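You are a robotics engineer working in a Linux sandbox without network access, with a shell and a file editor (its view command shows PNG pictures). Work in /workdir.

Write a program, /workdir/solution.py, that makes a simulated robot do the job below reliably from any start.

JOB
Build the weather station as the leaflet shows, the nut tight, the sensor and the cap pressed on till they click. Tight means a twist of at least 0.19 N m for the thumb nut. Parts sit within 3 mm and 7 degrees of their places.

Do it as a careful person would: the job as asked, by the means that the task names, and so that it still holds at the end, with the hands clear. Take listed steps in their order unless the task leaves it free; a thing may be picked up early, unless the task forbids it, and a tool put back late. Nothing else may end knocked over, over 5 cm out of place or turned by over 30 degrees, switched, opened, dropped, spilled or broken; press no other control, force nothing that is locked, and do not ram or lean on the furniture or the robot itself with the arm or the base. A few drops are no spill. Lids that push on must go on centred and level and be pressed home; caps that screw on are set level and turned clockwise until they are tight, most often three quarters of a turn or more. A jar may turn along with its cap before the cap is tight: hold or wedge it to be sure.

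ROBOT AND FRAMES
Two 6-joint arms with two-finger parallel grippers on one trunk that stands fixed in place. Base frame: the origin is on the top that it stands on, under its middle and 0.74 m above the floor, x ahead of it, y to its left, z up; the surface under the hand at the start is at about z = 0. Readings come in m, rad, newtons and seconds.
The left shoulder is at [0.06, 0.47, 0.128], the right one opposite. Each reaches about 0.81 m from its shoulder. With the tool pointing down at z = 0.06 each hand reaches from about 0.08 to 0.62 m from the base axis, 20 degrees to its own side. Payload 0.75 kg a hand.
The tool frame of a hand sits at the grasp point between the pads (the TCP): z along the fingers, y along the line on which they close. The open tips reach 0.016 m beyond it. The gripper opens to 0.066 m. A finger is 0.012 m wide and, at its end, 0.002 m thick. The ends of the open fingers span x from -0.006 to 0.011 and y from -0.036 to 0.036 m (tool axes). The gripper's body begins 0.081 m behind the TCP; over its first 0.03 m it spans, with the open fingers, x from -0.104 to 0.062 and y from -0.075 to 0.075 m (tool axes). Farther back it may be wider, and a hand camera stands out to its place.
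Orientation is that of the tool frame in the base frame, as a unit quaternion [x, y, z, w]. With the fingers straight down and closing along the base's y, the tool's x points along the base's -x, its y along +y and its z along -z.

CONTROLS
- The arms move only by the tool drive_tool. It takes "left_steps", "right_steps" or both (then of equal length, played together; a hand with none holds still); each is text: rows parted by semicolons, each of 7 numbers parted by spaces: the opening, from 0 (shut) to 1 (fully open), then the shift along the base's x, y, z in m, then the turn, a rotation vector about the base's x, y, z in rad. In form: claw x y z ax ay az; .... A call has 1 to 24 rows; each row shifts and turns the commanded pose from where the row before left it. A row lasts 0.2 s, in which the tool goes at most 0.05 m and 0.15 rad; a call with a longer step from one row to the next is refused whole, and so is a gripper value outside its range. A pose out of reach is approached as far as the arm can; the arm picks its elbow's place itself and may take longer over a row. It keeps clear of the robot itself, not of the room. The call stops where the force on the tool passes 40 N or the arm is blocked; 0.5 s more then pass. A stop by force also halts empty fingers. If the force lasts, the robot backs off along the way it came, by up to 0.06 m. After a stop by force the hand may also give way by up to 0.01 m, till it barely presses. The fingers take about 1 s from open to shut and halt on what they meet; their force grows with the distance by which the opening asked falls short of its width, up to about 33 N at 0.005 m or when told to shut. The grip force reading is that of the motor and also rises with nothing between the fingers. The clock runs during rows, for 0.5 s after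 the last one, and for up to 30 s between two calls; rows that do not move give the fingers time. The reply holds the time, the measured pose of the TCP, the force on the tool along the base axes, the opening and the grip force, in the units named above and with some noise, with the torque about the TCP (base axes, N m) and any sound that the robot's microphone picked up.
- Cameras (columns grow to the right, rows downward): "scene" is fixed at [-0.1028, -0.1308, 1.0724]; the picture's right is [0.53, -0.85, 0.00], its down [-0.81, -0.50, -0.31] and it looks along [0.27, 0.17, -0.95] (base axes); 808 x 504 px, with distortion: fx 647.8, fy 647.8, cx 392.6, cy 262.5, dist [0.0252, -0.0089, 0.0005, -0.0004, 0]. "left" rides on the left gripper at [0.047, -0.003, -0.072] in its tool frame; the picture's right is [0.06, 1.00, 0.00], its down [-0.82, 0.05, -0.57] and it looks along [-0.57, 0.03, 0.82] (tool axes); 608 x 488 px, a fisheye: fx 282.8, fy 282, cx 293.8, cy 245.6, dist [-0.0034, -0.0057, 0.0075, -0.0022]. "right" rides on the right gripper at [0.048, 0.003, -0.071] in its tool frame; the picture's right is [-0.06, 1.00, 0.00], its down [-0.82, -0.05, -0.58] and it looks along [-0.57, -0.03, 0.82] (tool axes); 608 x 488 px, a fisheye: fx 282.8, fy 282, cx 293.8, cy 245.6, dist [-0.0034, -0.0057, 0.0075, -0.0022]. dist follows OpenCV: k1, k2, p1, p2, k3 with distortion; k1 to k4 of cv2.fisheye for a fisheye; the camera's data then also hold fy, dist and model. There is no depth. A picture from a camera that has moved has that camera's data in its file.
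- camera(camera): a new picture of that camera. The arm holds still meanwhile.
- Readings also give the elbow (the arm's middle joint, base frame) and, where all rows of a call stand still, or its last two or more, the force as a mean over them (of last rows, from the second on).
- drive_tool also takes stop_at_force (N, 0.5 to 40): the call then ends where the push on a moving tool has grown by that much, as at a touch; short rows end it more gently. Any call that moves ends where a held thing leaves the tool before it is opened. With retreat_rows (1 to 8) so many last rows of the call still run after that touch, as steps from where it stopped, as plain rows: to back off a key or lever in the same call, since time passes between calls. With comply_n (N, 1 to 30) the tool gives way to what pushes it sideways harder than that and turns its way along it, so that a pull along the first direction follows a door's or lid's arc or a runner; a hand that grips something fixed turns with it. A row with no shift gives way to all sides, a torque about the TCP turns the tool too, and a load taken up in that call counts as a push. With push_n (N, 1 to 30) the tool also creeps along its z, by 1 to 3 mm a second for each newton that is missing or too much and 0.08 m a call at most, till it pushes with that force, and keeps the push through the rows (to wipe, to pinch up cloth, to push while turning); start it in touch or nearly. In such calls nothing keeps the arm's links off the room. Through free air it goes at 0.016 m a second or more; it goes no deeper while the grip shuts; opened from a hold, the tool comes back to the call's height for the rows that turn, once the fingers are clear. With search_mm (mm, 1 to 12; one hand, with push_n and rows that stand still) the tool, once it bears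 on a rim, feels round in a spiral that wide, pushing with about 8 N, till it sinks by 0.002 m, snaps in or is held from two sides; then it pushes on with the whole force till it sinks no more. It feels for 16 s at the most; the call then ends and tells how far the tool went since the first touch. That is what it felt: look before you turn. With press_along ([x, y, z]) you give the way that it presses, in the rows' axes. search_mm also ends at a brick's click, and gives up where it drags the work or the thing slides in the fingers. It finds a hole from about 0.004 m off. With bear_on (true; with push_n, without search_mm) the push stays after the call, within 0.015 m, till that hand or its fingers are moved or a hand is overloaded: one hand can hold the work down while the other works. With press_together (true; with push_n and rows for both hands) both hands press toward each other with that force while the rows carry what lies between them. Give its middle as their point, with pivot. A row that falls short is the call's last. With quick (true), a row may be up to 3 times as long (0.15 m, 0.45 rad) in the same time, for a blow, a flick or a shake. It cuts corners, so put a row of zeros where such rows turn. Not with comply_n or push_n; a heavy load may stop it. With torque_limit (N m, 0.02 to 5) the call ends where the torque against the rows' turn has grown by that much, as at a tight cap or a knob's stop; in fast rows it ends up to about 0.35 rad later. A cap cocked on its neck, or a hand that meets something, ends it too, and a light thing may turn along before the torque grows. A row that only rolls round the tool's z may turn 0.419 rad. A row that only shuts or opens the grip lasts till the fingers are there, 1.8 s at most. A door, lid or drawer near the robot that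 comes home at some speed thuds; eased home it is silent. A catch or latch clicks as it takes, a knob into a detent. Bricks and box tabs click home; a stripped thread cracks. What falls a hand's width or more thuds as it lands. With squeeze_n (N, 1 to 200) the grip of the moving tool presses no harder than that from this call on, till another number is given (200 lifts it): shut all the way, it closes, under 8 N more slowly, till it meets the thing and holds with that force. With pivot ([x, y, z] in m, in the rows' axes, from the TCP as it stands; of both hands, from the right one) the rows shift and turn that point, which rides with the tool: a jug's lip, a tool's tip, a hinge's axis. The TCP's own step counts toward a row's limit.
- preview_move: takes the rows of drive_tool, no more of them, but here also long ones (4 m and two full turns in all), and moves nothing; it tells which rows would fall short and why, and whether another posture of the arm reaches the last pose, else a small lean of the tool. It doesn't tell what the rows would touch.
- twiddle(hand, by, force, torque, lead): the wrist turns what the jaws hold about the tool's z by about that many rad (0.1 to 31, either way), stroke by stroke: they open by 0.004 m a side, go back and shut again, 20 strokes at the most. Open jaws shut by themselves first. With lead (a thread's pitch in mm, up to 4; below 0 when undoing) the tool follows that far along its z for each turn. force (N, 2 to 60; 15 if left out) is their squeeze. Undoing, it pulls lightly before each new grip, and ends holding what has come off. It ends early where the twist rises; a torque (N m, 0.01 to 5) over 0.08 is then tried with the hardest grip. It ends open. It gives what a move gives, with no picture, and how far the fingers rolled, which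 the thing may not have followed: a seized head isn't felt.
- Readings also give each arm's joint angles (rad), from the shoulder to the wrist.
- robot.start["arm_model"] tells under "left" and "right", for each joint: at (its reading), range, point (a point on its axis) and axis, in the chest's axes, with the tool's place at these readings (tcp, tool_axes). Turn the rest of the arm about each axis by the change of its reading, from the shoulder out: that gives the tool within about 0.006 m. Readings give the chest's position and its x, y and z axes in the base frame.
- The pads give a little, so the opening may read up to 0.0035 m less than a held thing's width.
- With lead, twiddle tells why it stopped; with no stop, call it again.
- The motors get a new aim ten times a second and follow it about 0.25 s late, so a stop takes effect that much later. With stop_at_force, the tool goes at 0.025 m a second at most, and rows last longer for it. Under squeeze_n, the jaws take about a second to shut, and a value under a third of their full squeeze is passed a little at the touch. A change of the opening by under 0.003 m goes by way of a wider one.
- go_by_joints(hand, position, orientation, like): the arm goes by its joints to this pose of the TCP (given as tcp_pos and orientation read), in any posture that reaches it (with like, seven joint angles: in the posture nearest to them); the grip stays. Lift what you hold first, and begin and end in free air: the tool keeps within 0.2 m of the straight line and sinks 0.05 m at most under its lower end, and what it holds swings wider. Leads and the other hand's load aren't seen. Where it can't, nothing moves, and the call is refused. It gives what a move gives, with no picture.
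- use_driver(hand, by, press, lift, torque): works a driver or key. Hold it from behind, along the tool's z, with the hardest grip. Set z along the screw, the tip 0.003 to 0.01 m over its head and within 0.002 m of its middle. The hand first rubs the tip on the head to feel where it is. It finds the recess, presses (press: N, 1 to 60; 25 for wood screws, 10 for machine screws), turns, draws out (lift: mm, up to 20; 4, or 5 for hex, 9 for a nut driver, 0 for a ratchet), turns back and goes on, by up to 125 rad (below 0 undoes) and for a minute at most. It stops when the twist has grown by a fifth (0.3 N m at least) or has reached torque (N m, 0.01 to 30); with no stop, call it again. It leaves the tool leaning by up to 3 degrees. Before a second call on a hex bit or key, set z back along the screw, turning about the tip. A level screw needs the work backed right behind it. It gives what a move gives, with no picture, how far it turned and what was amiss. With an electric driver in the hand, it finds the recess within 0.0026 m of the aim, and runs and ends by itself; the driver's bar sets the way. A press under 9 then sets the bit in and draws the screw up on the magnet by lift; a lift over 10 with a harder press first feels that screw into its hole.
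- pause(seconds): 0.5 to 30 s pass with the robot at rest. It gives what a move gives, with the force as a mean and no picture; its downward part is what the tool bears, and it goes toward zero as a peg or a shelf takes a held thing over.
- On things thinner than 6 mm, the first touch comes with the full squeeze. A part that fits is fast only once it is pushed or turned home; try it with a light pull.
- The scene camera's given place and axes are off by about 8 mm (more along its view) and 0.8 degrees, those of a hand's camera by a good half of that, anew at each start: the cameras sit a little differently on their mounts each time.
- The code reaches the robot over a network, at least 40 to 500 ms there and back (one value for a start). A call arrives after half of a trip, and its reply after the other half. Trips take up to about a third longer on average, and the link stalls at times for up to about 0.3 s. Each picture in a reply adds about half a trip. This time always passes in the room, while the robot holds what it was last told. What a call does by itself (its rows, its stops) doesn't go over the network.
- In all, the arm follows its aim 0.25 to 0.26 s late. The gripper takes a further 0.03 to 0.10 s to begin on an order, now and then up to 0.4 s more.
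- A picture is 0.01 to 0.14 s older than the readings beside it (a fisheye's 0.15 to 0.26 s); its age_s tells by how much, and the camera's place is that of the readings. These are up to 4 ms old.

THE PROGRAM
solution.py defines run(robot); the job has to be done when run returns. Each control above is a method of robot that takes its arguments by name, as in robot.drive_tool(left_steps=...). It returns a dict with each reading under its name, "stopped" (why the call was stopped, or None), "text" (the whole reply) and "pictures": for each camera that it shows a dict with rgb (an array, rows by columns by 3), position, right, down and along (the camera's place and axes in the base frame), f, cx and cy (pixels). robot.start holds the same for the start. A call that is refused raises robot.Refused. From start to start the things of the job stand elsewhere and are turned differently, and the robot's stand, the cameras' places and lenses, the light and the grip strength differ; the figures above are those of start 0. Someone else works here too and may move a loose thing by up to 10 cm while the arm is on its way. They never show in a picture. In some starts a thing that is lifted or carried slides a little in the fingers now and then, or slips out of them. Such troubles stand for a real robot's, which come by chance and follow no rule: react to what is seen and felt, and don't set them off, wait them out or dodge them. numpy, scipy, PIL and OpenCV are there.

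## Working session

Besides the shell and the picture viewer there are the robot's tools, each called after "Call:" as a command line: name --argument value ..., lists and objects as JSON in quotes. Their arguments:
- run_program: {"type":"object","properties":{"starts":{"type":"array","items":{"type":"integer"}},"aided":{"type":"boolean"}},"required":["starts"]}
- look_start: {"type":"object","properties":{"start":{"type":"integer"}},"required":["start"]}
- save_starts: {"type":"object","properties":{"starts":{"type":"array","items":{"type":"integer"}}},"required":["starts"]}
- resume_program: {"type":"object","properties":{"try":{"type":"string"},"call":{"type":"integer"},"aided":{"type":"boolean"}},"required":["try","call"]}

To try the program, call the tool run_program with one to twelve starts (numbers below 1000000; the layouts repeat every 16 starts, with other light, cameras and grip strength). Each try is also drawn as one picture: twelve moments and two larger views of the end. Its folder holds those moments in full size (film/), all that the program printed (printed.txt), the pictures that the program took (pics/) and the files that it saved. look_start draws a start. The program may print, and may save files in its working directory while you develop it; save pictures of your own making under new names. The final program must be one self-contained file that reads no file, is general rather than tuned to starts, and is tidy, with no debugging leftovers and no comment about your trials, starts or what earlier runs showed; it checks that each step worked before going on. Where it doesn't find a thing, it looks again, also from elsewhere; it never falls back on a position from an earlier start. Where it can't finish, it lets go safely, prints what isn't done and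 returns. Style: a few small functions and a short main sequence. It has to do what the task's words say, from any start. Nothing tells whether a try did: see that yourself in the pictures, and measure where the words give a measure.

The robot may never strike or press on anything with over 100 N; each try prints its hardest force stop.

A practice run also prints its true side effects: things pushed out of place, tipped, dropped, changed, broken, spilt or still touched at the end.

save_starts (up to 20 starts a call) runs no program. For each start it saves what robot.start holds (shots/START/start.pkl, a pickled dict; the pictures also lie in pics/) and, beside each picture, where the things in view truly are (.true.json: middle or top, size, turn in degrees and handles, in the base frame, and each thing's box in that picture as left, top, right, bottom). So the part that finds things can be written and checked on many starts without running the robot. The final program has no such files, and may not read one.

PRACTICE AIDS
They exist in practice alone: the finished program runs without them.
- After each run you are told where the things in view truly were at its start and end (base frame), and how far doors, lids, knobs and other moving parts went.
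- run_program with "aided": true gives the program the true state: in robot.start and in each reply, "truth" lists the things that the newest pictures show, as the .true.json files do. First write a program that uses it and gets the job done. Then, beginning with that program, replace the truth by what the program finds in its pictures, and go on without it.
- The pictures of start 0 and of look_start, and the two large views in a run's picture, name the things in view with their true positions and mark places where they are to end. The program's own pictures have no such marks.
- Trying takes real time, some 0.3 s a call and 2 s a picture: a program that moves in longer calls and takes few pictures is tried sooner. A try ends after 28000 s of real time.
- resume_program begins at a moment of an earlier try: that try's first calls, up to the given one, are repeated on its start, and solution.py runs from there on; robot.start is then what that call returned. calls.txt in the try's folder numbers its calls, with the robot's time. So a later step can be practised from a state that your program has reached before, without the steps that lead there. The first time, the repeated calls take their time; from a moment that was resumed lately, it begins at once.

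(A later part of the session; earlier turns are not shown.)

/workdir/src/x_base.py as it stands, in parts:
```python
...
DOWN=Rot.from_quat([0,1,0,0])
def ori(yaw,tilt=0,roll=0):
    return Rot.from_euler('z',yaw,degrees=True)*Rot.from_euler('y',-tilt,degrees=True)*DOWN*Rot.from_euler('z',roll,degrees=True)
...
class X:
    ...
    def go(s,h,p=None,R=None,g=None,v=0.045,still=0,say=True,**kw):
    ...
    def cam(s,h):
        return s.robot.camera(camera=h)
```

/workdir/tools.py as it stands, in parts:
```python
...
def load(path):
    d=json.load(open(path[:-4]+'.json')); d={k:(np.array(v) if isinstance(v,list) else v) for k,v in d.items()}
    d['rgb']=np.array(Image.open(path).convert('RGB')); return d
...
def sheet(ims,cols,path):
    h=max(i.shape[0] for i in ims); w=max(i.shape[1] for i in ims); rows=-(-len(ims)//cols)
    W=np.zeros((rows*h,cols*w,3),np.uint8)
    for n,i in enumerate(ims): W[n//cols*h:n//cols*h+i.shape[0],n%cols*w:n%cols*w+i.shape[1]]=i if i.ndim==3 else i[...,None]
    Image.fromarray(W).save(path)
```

View /workdir/v/a.png

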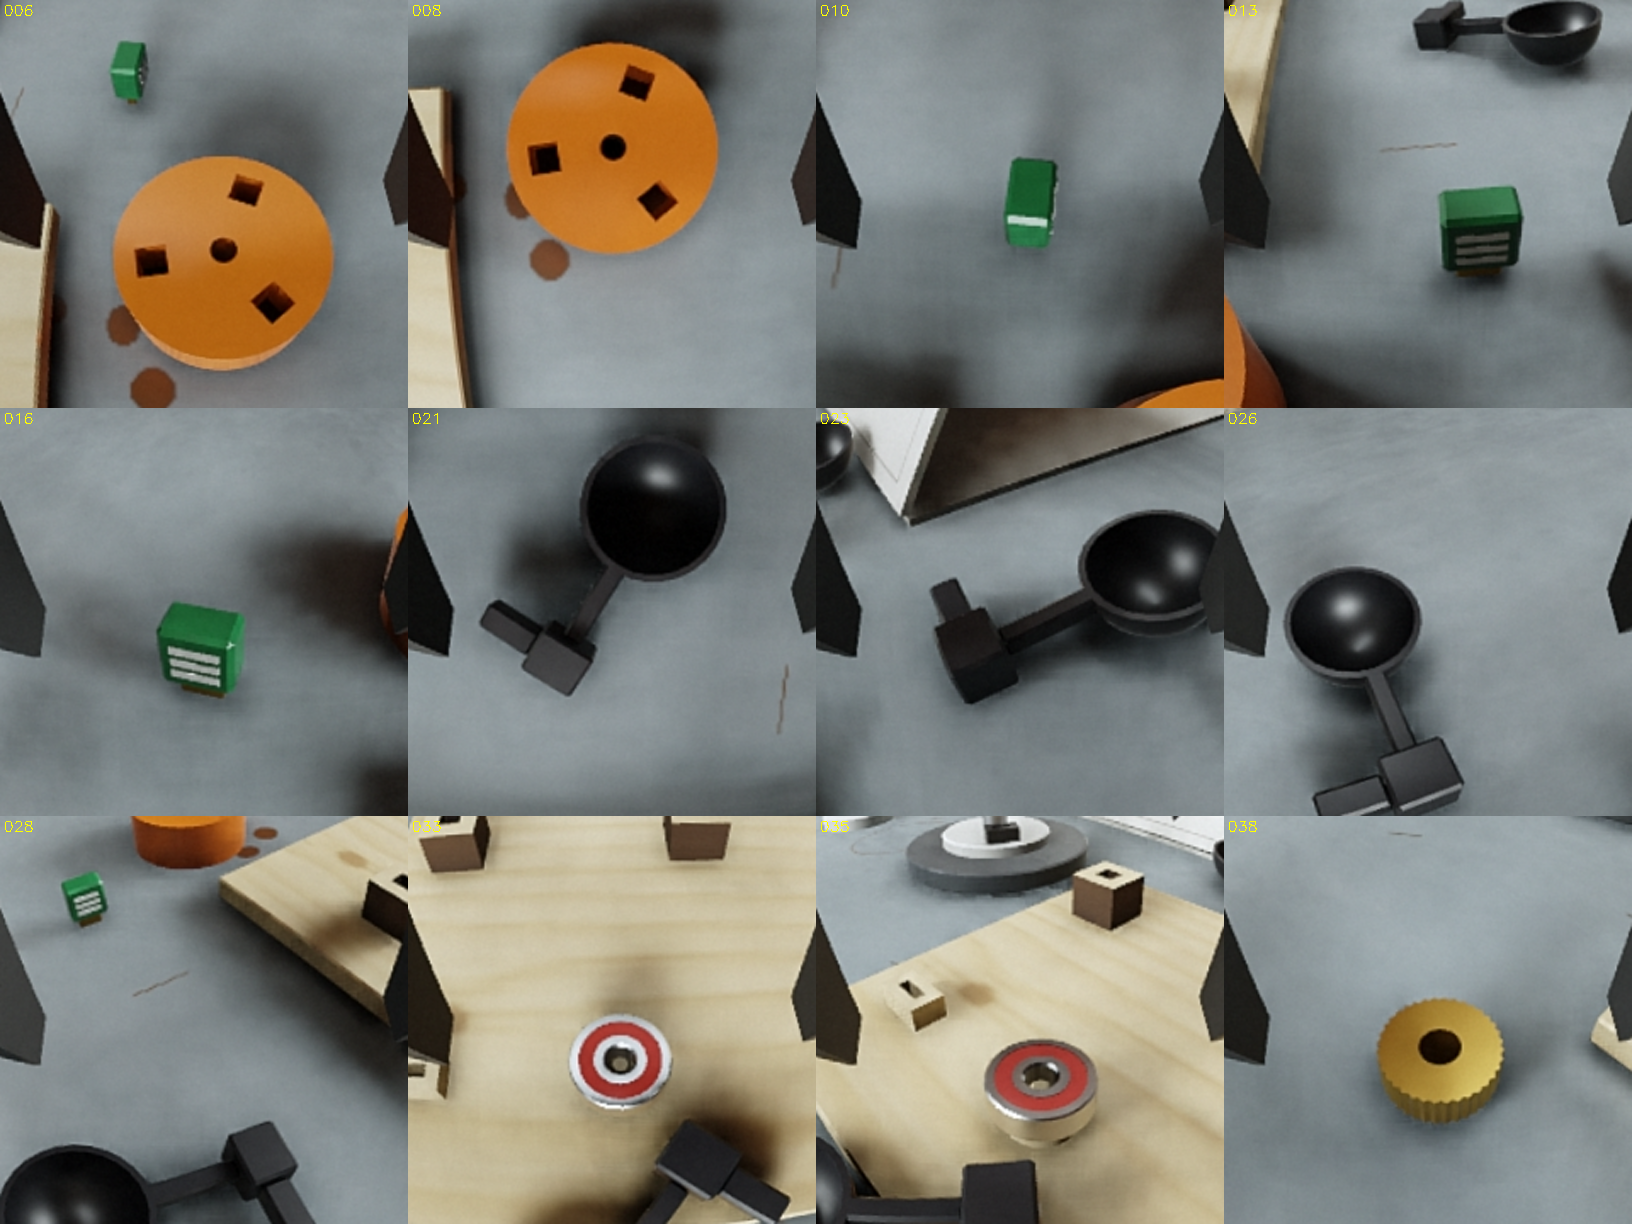

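View /workdir/v/b.png

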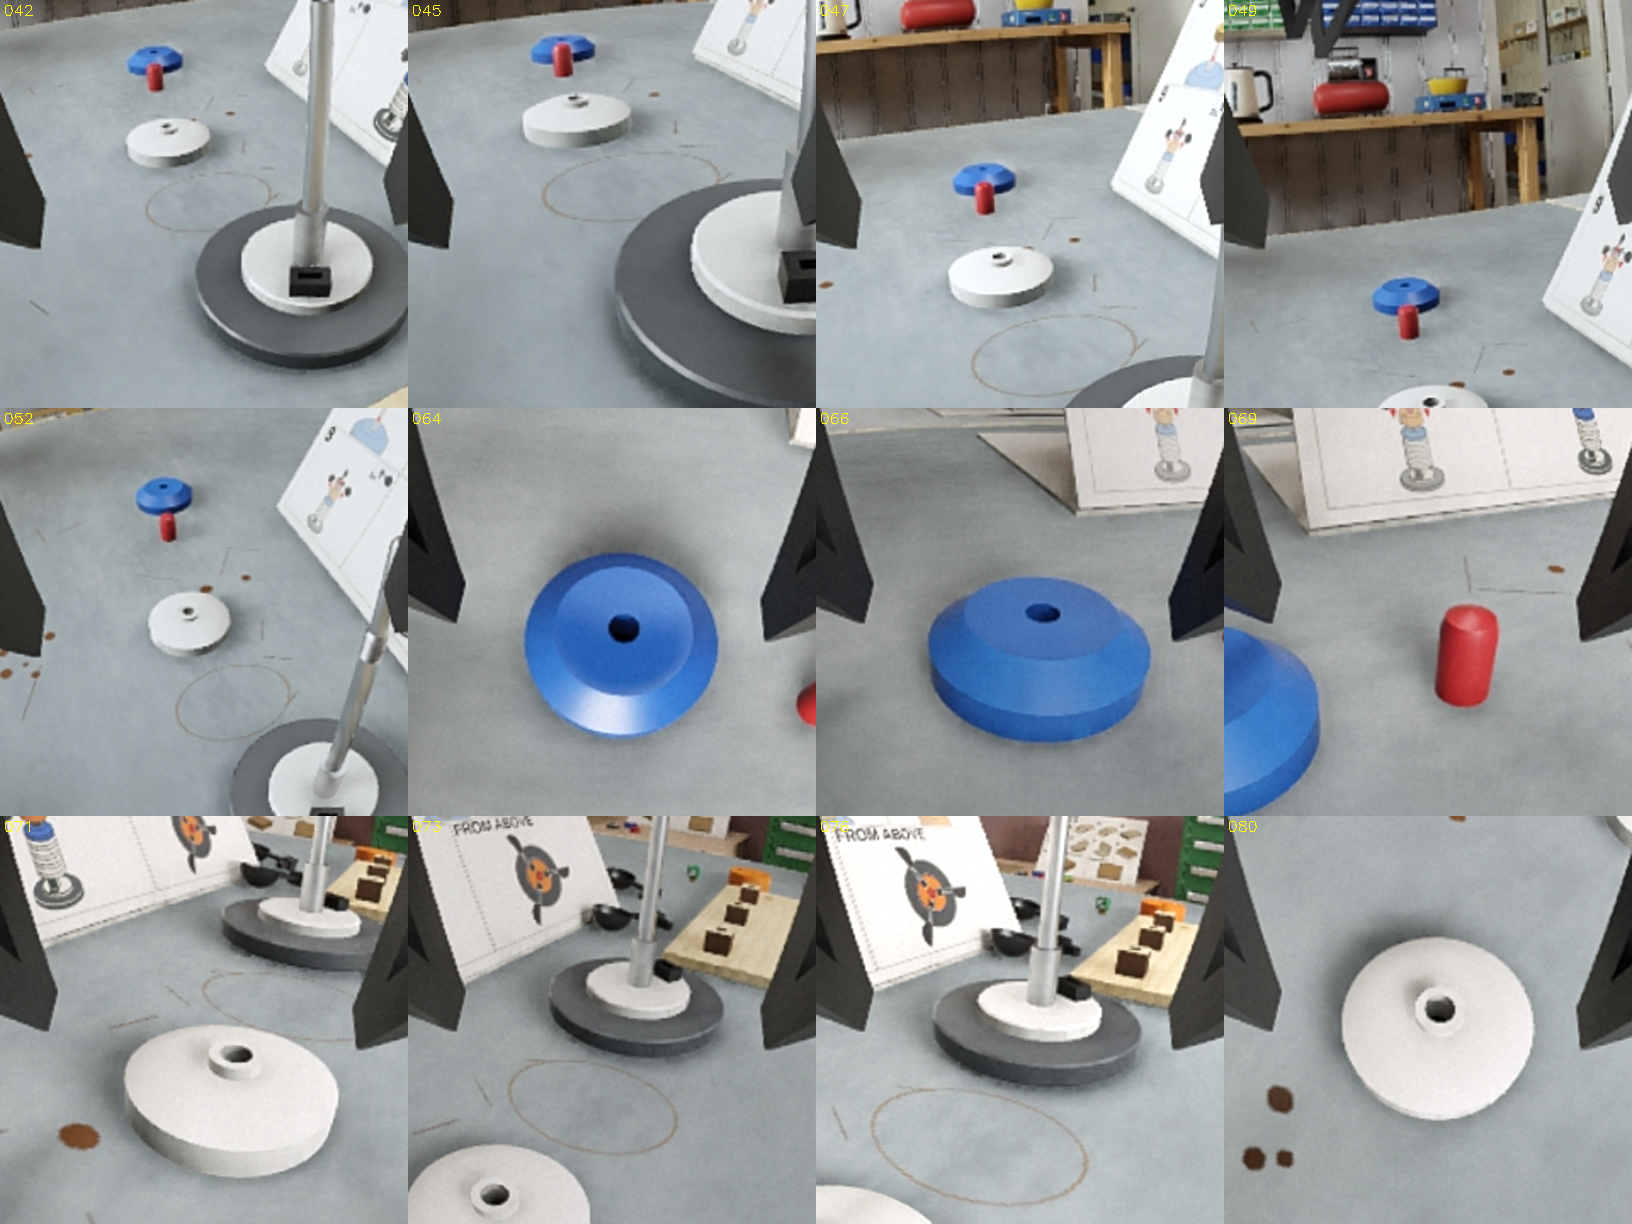

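View /workdir/runs/003_start0/film.png

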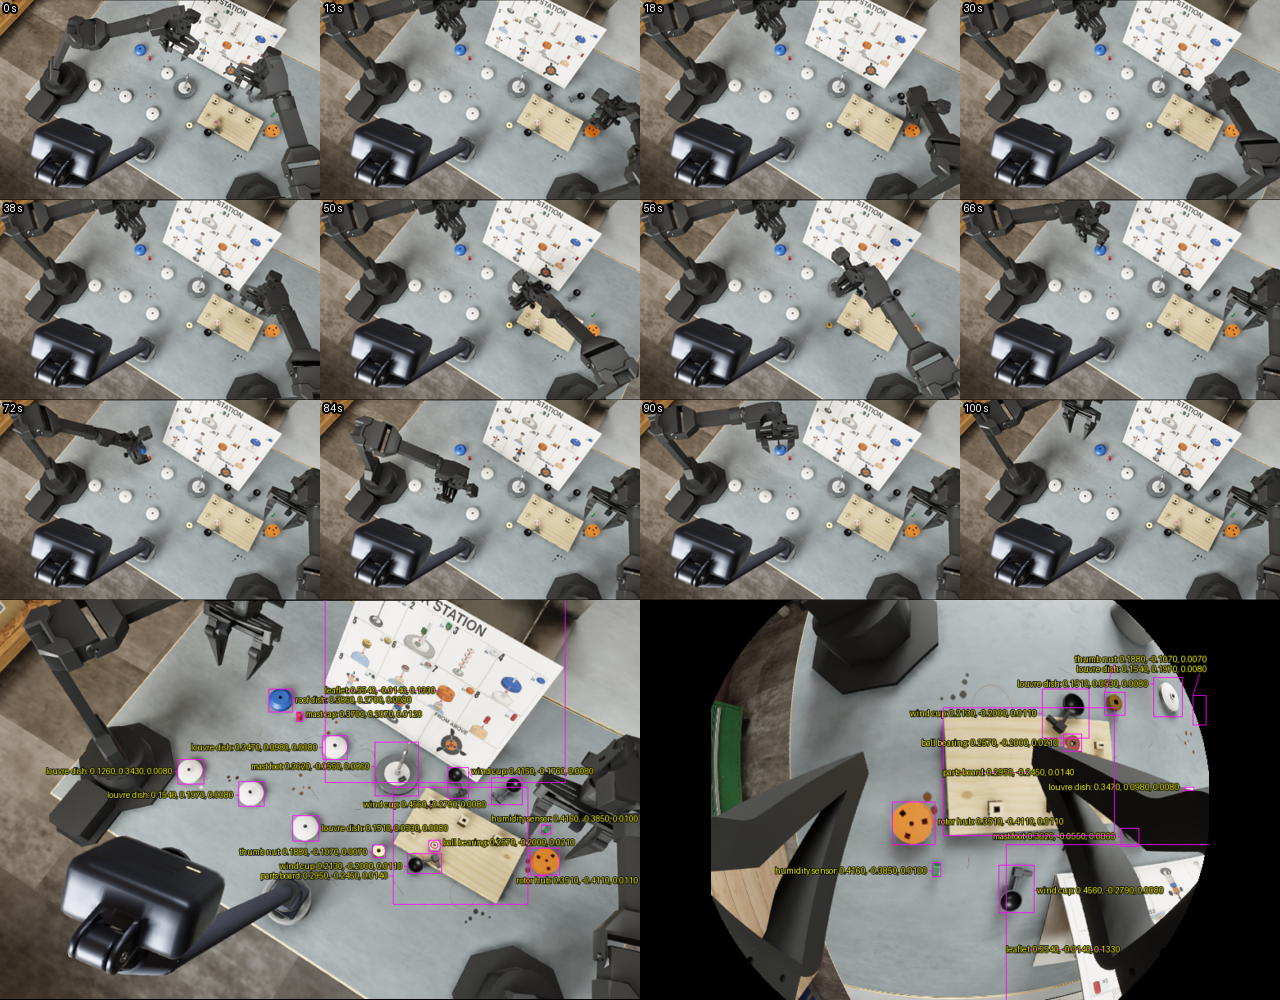

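```bash
cd /workdir; head -16 runs/003_start0/printed.txt; python3 -c "
from PIL import Image; import glob
print(Image.open(sorted(glob.glob('runs/003_start0/film/*'))[0]).size)"; ls runs/003_start0/pics/*.png | xargs -n1 basename | tr '\n' ' '
```

```text
1 left [0.33 0.25 0.22] err [ 0.0013 -0.0005  0.0011] [-0.3  1.   0.1] None [9.8, -8.3, 4.6] 0.0659
2 right [ 0.33 -0.3   0.15] err [-0.0005  0.0005 -0.0024] [-0.2  0.5 -0.1] None [8.9, 6.6, 2.0] 0.0659
4 right [ 0.351 -0.411  0.06 ] err [-0.0006  0.0022  0.0034] [ 0.5 -0.6  0. ] None [1.0, -0.1, 5.7] 0.0659
6 right [ 0.351 -0.411  0.06 ] err [-0.0037  0.0001  0.0022] [ 0.1 -0.2 -0. ] None [-9.5, -1.3, -0.1] 0.0659
8 right [ 0.416 -0.385  0.04 ] err [-0.0027 -0.0003 -0.0039] [0.3 0.9 0. ] None [12.0, 3.2, -3.0] 0.0659
10 right [ 0.416 -0.385  0.03 ] err [-0.0052  0.0005  0.0018] [0.6 1.1 0.4] None [-8.6, -0.7, 0.8] 0.0659
12 right [ 0.416 -0.385  0.03 ] err [-0.005  -0.0007  0.0015] [-0.9 -0.2  0.5] None [-8.7, -3.6, 0.7] 0.0659
14 right [ 0.42 -0.33  0.1 ] err [-0.0041 -0.0005 -0.0013] [0.1 0.5 0. ] None [-4.3, -0.9, -3.8] 0.0659
16 right [ 0.454 -0.296  0.05 ] err [-0.0031 -0.001   0.0003] [ 0.2 -0.3 -0.2] None [-15.2, -4.9, 0.3] 0.0659
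18 right [ 0.44  -0.286  0.04 ] err [-0.0026 -0.0001 -0.0051] [0.2 1.6 0.5] None [11.3, 4.9, -3.8] 0.0659
20 right [ 0.44  -0.286  0.05 ] err [-0.004  -0.0024  0.0008] [-0.2 -0.3  0.1] None [-8.1, -6.1, -1.4] 0.0659
22 right [ 0.43  -0.286  0.06 ] err [-0.0022 -0.0018  0.0004] [-1.7  0.6  0.4] None [-9.2, -5.1, -0.7] 0.0659
24 right [ 0.36  -0.286  0.1  ] err [-0.0008  0.0004 -0.0029] [0.  0.3 0.1] None [10.0, 6.1, -1.7] 0.0659
26 right [ 0.257 -0.2    0.05 ] err [ 0.0011 -0.0013  0.0049] [ 0.6 -0.3  0.1] None [0.0, 0.7, 4.8] 0.0659
28 right [ 0.257 -0.2    0.05 ] err [-0.0013 -0.0015 -0.001 ] [-0.   0.6  0.2] None [5.0, 9.3, -3.1] 0.0659
30 right [ 0.188 -0.107  0.04 ] err [-0.0024 -0.0035  0.    ] [0.4 0.2 0.4] None [-2.0, -9.1, -1.1] 0.0659
(640, 400)
000_left.png 000_right.png 000_scene.png 003_right.png 006_right.png 008_right.png 010_right.png 013_right.png 016_right.png 018_right.png 021_right.png 023_right.png 026_right.png 028_right.png 031_right.png 033_right.png 035_right.png 038_right.png 040_right.png 042_right.png 045_right.png 047_right.png 049_right.png 052_right.png 054_right.png 057_right.png 059_right.png 062_left.png 064_left.png 066_left.png 069_left.png 071_left.png 073_left.png 076_left.png 078_left.png 080_left.png 083_left.png 085_left.png 088_left.png 091_left.png 093_left.png 
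```

```bash
cd /workdir; cat > src/kin.py <<'EOF'
SIDE={'left':1,'right':-1}
UPPER=np.array([0.05955,0,0.3]); FORE=0.3; HAND=0.19974
LIM=np.array([[-3.05,3.05],[-1.81,1.22],[0.035,3.1],[-3.05,3.05],[-1.83,2.19],[-3.05,3.05]])
TOOL=np.array([[0,0,1.],[0,1,0],[-1,0,0]])
def rx(a): c,s=np.cos(a),np.sin(a); return np.array([[1,0,0],[0,c,-s],[0,s,c]])
def ry(a): c,s=np.cos(a),np.sin(a); return np.array([[c,0,s],[0,1,0],[-s,0,c]])
def rz(a): c,s=np.cos(a),np.sin(a); return np.array([[c,-s,0],[s,c,0],[0,0,1]])
def joints(r,h):
    q=np.array(r[h+'_joint angles'])[[0,1,3,4,5,6]]
    return q*np.array([-SIDE[h],1,1,-SIDE[h],1,-SIDE[h]])
def fk(h,q,full=False):
    s=np.array([0.06,0.47*SIDE[h],0.128]); R1=rz(q[0]); R2=R1@ry(q[1]); e=s+R2@UPPER
    R3=R2@ry(q[2]-np.pi/2); w=e+R3[:,0]*FORE; R4=R3@rx(q[3]); R5=R4@ry(q[4]); R6=R5@rx(q[5])
    p=w+R6[:,0]*HAND; R=R6@TOOL
    if full: return p,R,np.array([s,s,e,w,w,w]),np.array([R1[:,2],R2[:,1],R3[:,1],R4[:,0],R5[:,1],R6[:,0]])
    return p,R
def ik(h,p,R,flip=False):
    w=p-R[:,2]*HAND-np.array([0.06,0.47*SIDE[h],0.128]); q1=np.arctan2(w[1],w[0]); r=np.hypot(w[0],w[1]); d=np.linalg.norm(w)
    U=np.linalg.norm(UPPER); a0=np.arctan2(UPPER[0],UPPER[2]); c=(d*d-U*U-FORE*FORE)/(2*U*FORE)
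    if abs(c)>1: return None
    b=np.arccos(c); q2=np.arctan2(r,w[2])-np.arctan2(FORE*np.sin(b),U+FORE*c)-a0; q3=b+a0
    M=(rz(q1)@ry(q2+q3-np.pi/2)).T@R@TOOL.T; s=-1 if flip else 1
    return np.array([q1,q2,q3,np.arctan2(s*M[1,0],-s*M[2,0]),s*np.arccos(np.clip(M[0,0],-1,1)),np.arctan2(s*M[0,1],s*M[0,2])])
EOF
cat >> tools.py <<'EOF'
import pickle, glob
from scipy.spatial.transform import Rotation as Rot
def readlog(run):
    L=[]
    with open(run+'/log.pkl','rb') as f:
        while True:
            try: L.append(pickle.load(f))
            except EOFError: return L
def shots(run):
    L=readlog(run); fs=[f for f in sorted(glob.glob(run+'/pics/*.png'),key=lambda f:int(f.split('/')[-1].split('_')[0])) if not f.split('/')[-1].startswith('000_')]
    C=[l for l in L if l[1]=='camera']; fs=fs[len(fs)-len(C):]
    return [(l[2]['camera'],f,l[3],l[0]) for l,f in zip(C,fs)]
EOF
python3 -c "
from tools import *
exec(open('src/kin.py').read())
for h,f,r,n in shots('runs/003_start0')[::3]:
    q=joints(r,h); p,R=fk(h,q); Rm=Rot.from_quat(r[h+'_orientation']).as_matrix(); pm=np.array(r[h+'_tcp_pos']); c=load(f)
    print(h,(p-pm)*1000,np.degrees(Rot.from_matrix(R@Rm.T).as_rotvec()).round(2),abs(ik(h,p,R)-q).max().round(5),Rm.T@(c['position']-pm),Rm.T@c['along'])
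for s in range(8):
    d=pickle.load(open(f'shots/{s}/start.pkl','rb'))
    for h in ('left','right'):
        c=d['pictures'][h];Rm=Rot.from_quat(d[h+'_orientation']).as_matrix(); pm=np.array(d[h+'_tcp_pos'])
        print(s,h,Rm.T@(c['position']-pm),Rm.T@c['along'],Rm.T@c['right'],c['f'],c['cx'],c['cy'],c['dist'])
ims=[]
for s in range(6):
    for h in ('left','right'):
        ims.append(cv2.resize(load(f'shots/{s}/pics/000_{h}.png')['rgb'],None,fx=.66,fy=.66,interpolation=cv2.INTER_AREA))
sheet(ims,4,'v/a.png')
"
```

```text
Traceback (most recent call last):
  File "<string>", line 5, in <module>
    q=joints(r,h); p,R=fk(h,q); Rm=Rot.from_quat(r[h+'_orientation']).as_matrix(); pm=np.array(r[h+'_tcp_pos']); c=load(f)
  File "<string>", line 9, in joints
KeyError: 'right_joint angles'
```

View /workdir/v/a.png

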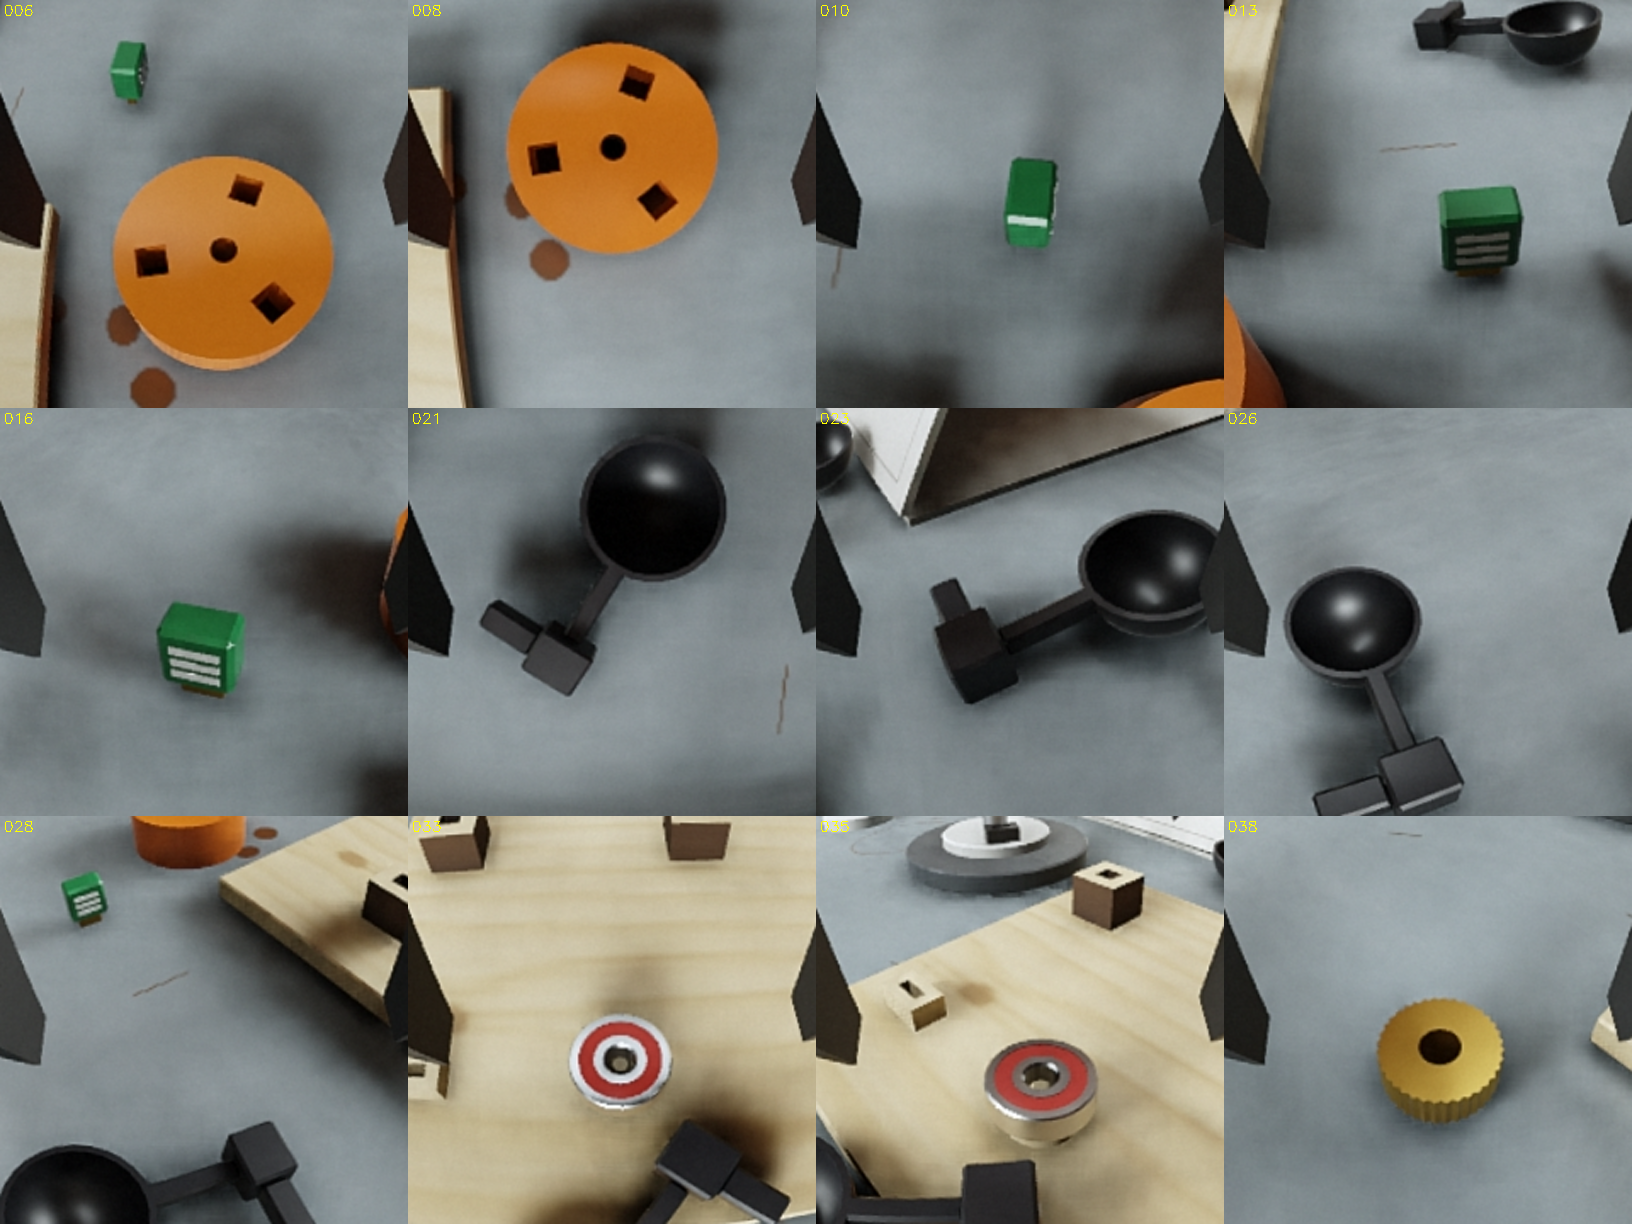

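```bash
cd /workdir; python3 - <<'EOF'
s=open('tools.py').read()
s=s.replace("    return [(l[2]['camera'],f,l[3],l[0]) for l,f in zip(C,fs)]","""    def last(n):
        while 'left_tcp_pos' not in L[n][3]: n-=1
        return L[n][3]
    return [(l[2]['camera'],f,last(l[0]),l[0]) for l,f in zip(C,fs)]""")
open('tools.py','w').write(s)
EOF
python3 -c "
from tools import *
exec(open('src/kin.py').read())
for h,f,r,n in shots('runs/003_start0')[::4]:
    q=joints(r,h); p,R=fk(h,q); Rm=Rot.from_quat(r[h+'_orientation']).as_matrix(); pm=np.array(r[h+'_tcp_pos']); c=load(f)
    print(h,((p-pm)*1000).round(1),np.degrees(Rot.from_matrix(R@Rm.T).as_rotvec()).round(2),abs(ik(h,p,R)-q).max().round(5),Rm.T@(c['position']-pm),Rm.T@c['along'])
for s in range(4):
    d=pickle.load(open(f'shots/{s}/start.pkl','rb'))
    for h in ('left','right'):
        c=d['pictures'][h];Rm=Rot.from_quat(d[h+'_orientation']).as_matrix(); pm=np.array(d[h+'_tcp_pos'])
        print(s,h,Rm.T@(c['position']-pm),Rm.T@c['along'],Rm.T@c['right'],c['f'],c['cx'],c['cy'],c['dist'])
ims=[]
for s in range(1,7):
    for h in ('left','right'):
        ims.append(cv2.resize(load(f'shots/{s}/pics/000_{h}.png')['rgb'],None,fx=.6,fy=.6,interpolation=cv2.INTER_AREA))
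sheet(ims,4,'v/c.png')
"
```

```text
right [-0.1 -0.1  0.1] [0.11 0.04 0.07] 0.0 [ 0.0468  0.0027 -0.0711] [-0.575  -0.0344  0.8173]
right [-0.  -0.2 -0.4] [-0.06 -0.03 -0.01] 0.0 [ 0.0476  0.0024 -0.0709] [-0.5721 -0.036   0.8193]
right [0.1 0.2 0.2] [-0.02 -0.09  0.13] 0.0 [ 0.0471  0.0026 -0.0706] [-0.5745 -0.0359  0.8177]
right [-0.3 -0.1 -0.5] [-0.03  0.06 -0.01] 0.0 [ 0.047   0.0031 -0.071 ] [-0.5766 -0.0356  0.8163]
right [-0.6 -0.  -0.1] [-0.11 -0.02  0.13] 0.0 [ 0.0475  0.0025 -0.0708] [-0.5732 -0.0357  0.8186]
right [-0.2  0.2  0.8] [ 0.14 -0.11  0.07] 0.0 [ 0.0472  0.0025 -0.0709] [-0.5741 -0.0354  0.818 ]
left [-0.1 -0.1 -0.3] [-0.03  0.07 -0.05] 0.0 [ 0.0473 -0.0034 -0.0708] [-0.575   0.0331  0.8174]
left [0.5 0.  0.7] [ 0.03 -0.07 -0.02] 0.0 [ 0.0472 -0.0028 -0.071 ] [-0.5749  0.0345  0.8175]
left [-0.2 -0.  -0.3] [ 0.09  0.02 -0.06] 0.0 [ 0.047  -0.0034 -0.0711] [-0.5759  0.035   0.8168]
left [-0.  -0.2 -0.3] [ 0.07 -0.   -0.15] 0.0 [ 0.0471 -0.0025 -0.0711] [-0.5751  0.0357  0.8174]
0 left [ 0.0472 -0.0033 -0.0713] [-0.5742  0.0331  0.818 ] [0.0607 0.9981 0.0022] 282.8 293.8 245.6 [-0.0034 -0.0057  0.0075 -0.0022]
0 right [ 0.0471  0.0031 -0.0708] [-0.5758 -0.0351  0.8169] [-0.0597  0.9982  0.0009] 282.8 293.8 245.6 [-0.0034 -0.0057  0.0075 -0.0022]
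1 left [ 0.0477 -0.0034 -0.0713] [-0.5721  0.0341  0.8195] [0.0599 0.9982 0.0005] 282.8 293.8 245.6 [-0.0034 -0.0057  0.0075 -0.0022]
1 right [ 0.0468  0.0028 -0.0709] [-0.5711 -0.0352  0.8201] [-0.0611  0.9981  0.0004] 282.8 293.8 245.6 [-0.0034 -0.0057  0.0075 -0.0022]
2 left [ 0.0478 -0.0031 -0.071 ] [-0.5738  0.0339  0.8183] [0.0601 0.9981 0.0008] 282.8 293.8 245.6 [-0.0034 -0.0057  0.0075 -0.0022]
2 right [ 0.0472  0.0024 -0.0709] [-0.5741 -0.0358  0.818 ] [-0.0596  0.9983  0.0019] 282.8 293.8 245.6 [-0.0034 -0.0057  0.0075 -0.0022]
3 left [ 0.0476 -0.002  -0.0713] [-0.5742  0.0347  0.818 ] [0.0605 0.9982 0.    ] 282.8 293.8 245.6 [-0.0034 -0.0057  0.0075 -0.0022]
3 right [ 0.0483  0.0028 -0.0707] [-0.5745 -0.0356  0.8177] [-0.0591  0.9982  0.0018] 282.8 293.8 245.6 [-0.0034 -0.0057  0.0075 -0.0022]
```

View /workdir/v/c.png

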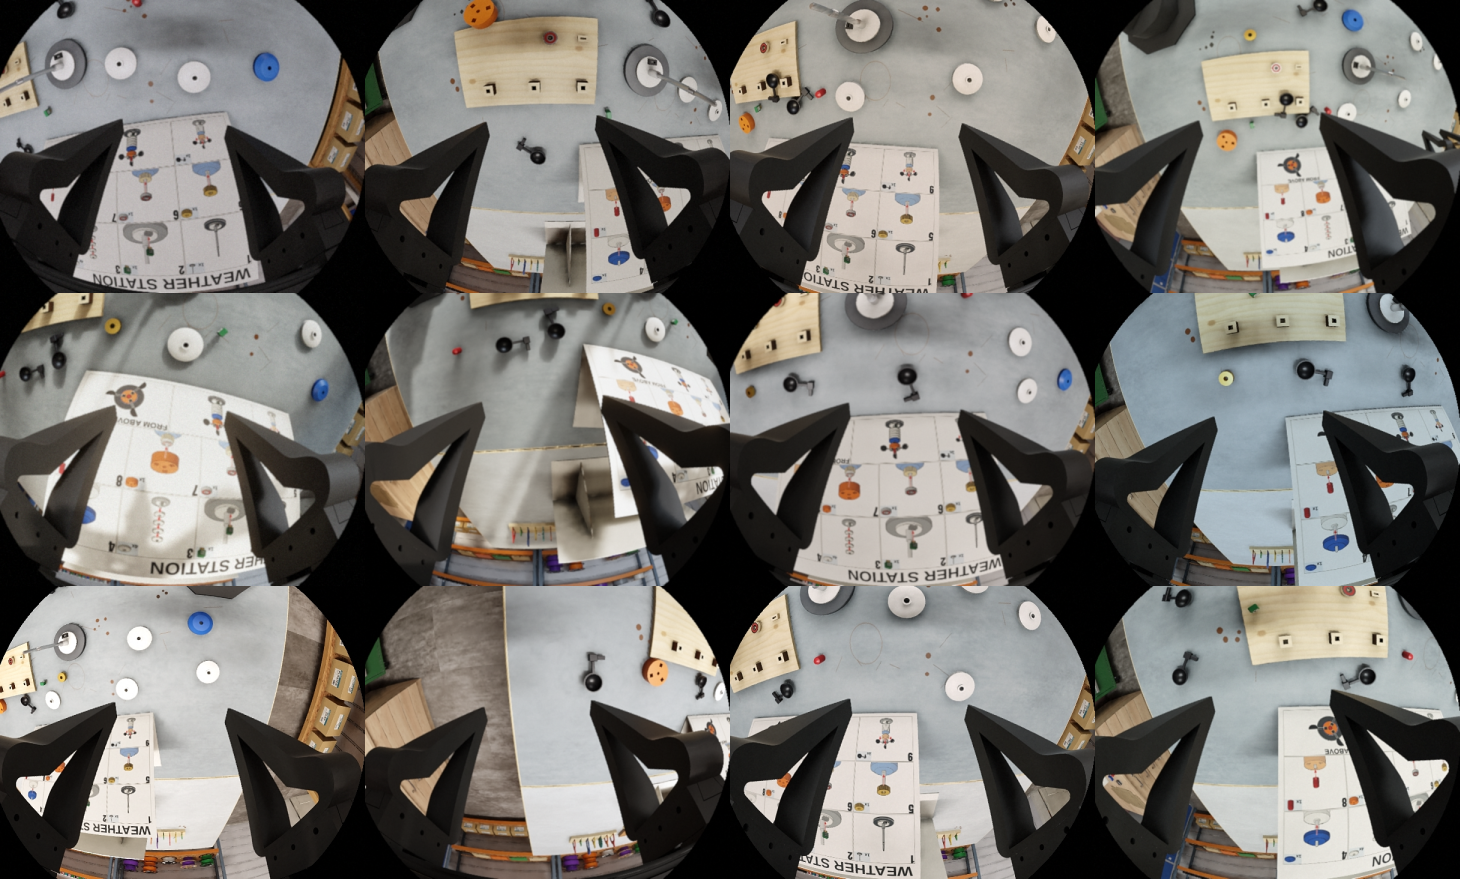

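```bash
cd /workdir; cat > src/e2.py <<'EOF'
BODY=np.array([[0,s*.036,.01,.01] for s in(-1,1)]+[[0,s*.05,-.04,.025] for s in(-1,1)]+[[0,y,-.1,.04] for y in(-.045,0,.045)]+[[.045,0,-.085,.025],[-.085,0,-.112,.035],[0,0,-.15,.04],[0,0,-.2,.045]])
def run(robot):
    x=X(robot); T={t['name']:t for t in robot.start['truth']}
    m=np.array(T['mast foot']['centre']); L=T['leaflet']; a=np.radians(L['yaw']); u=np.array([np.cos(a),np.sin(a),0]); n=np.array([-u[1],u[0],0]); o=np.array(L['centre'])*[1,1,0]-n*.0965
    def clear(h,p,R):
        q=ik(h,p,R)
        if q is None or (q<LIM[:,0]+.1).any() or (q>LIM[:,1]-.1).any() or q[2]<.45 or q[4]<.3 or abs(q[3])>1.9 or q[2]>2.7: return False
        P=p+BODY[:,:3]@R.T; r=BODY[:,3]
        d=[P[:,2]-.03,np.hypot(P[:,0],P[:,1])-.05,np.hypot(np.hypot(*(P-m)[:,:2].T),np.maximum(P[:,2]-.172,0)),
           np.max([abs((P-o)@u)-.21,P[:,2]-.265,-(P-o)@n*.89+P[:,2]*.454],0),np.hypot(P[:,0]-.06,P[:,1]-.47*SIDE[h])-.09]
        return (np.min(d,0)-r).min()>.025
    def path(h,p,R):
        p0,R0=x.cmd[h]; w=(R*R0.inv()).as_rotvec()
        return np.linalg.norm(w)<2 and all(clear(h,p0+(p-p0)*t,(Rot.from_rotvec(w*t)*R0).as_matrix()) for t in np.linspace(.1,1,20))
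    for h in SIDE:
        x.go(h,x.cmd[h][0]+[-.02,.06*SIDE[h],.02],say=False); x.go(h,[.3,.42*SIDE[h],.25],DOWN,say=False)
    rng=np.random.default_rng(1)
    for h in SIDE:
        s=SIDE[h]; k=0
        while k<26:
            p=np.array([rng.uniform(.08,.4),s*rng.uniform(-.05,.35),rng.uniform(.08,.27)]); base=np.degrees(np.arctan2(p[1]-.47*s,p[0]-.06))
            R=ori(base+rng.uniform(-70,70),rng.uniform(-30,50),rng.uniform(-40,40)) if k%6<5 else ori(base+rng.uniform(-30,30),rng.uniform(60,90),rng.choice([-90,90]))
            if not path(h,p,R): continue
            if k==25:
                old=x.cmd[h]; x.cmd[h]=(p,R); ok=path(h,np.array([.3,.3*s,.25]),DOWN); x.cmd[h]=old
                if not ok: continue
            x.go(h,p,R,still=1,say=False); x.cam(h); k+=1
        x.go(h,[.3,.3*s,.25],DOWN,say=False)
        p=np.array([.28,.2*s,.22]); R=ori(-20*s,0)
        x.go(h,p,R,still=1); x.cam(h)
        q0=ik(h,p,R.as_matrix())
        for d in (.03,.02,.01,0,-.01,-.03,0,.01):
            pp,RR=fk(h,q0+d*np.array([1,1,-1,1,1,1])); x.go(h,pp,Rot.from_matrix(RR),still=1); x.cam(h)
        x.robot.pause(seconds=3)
        x.go(h,[.3,.42*s,.25],DOWN,say=False)
        for g in (.5,0): x.go(h,g=g,still=2); x.cam(h)
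EOF
cat src/x_base.py src/kin.py src/e2.py > solution.py
```

```text
(no output)
```

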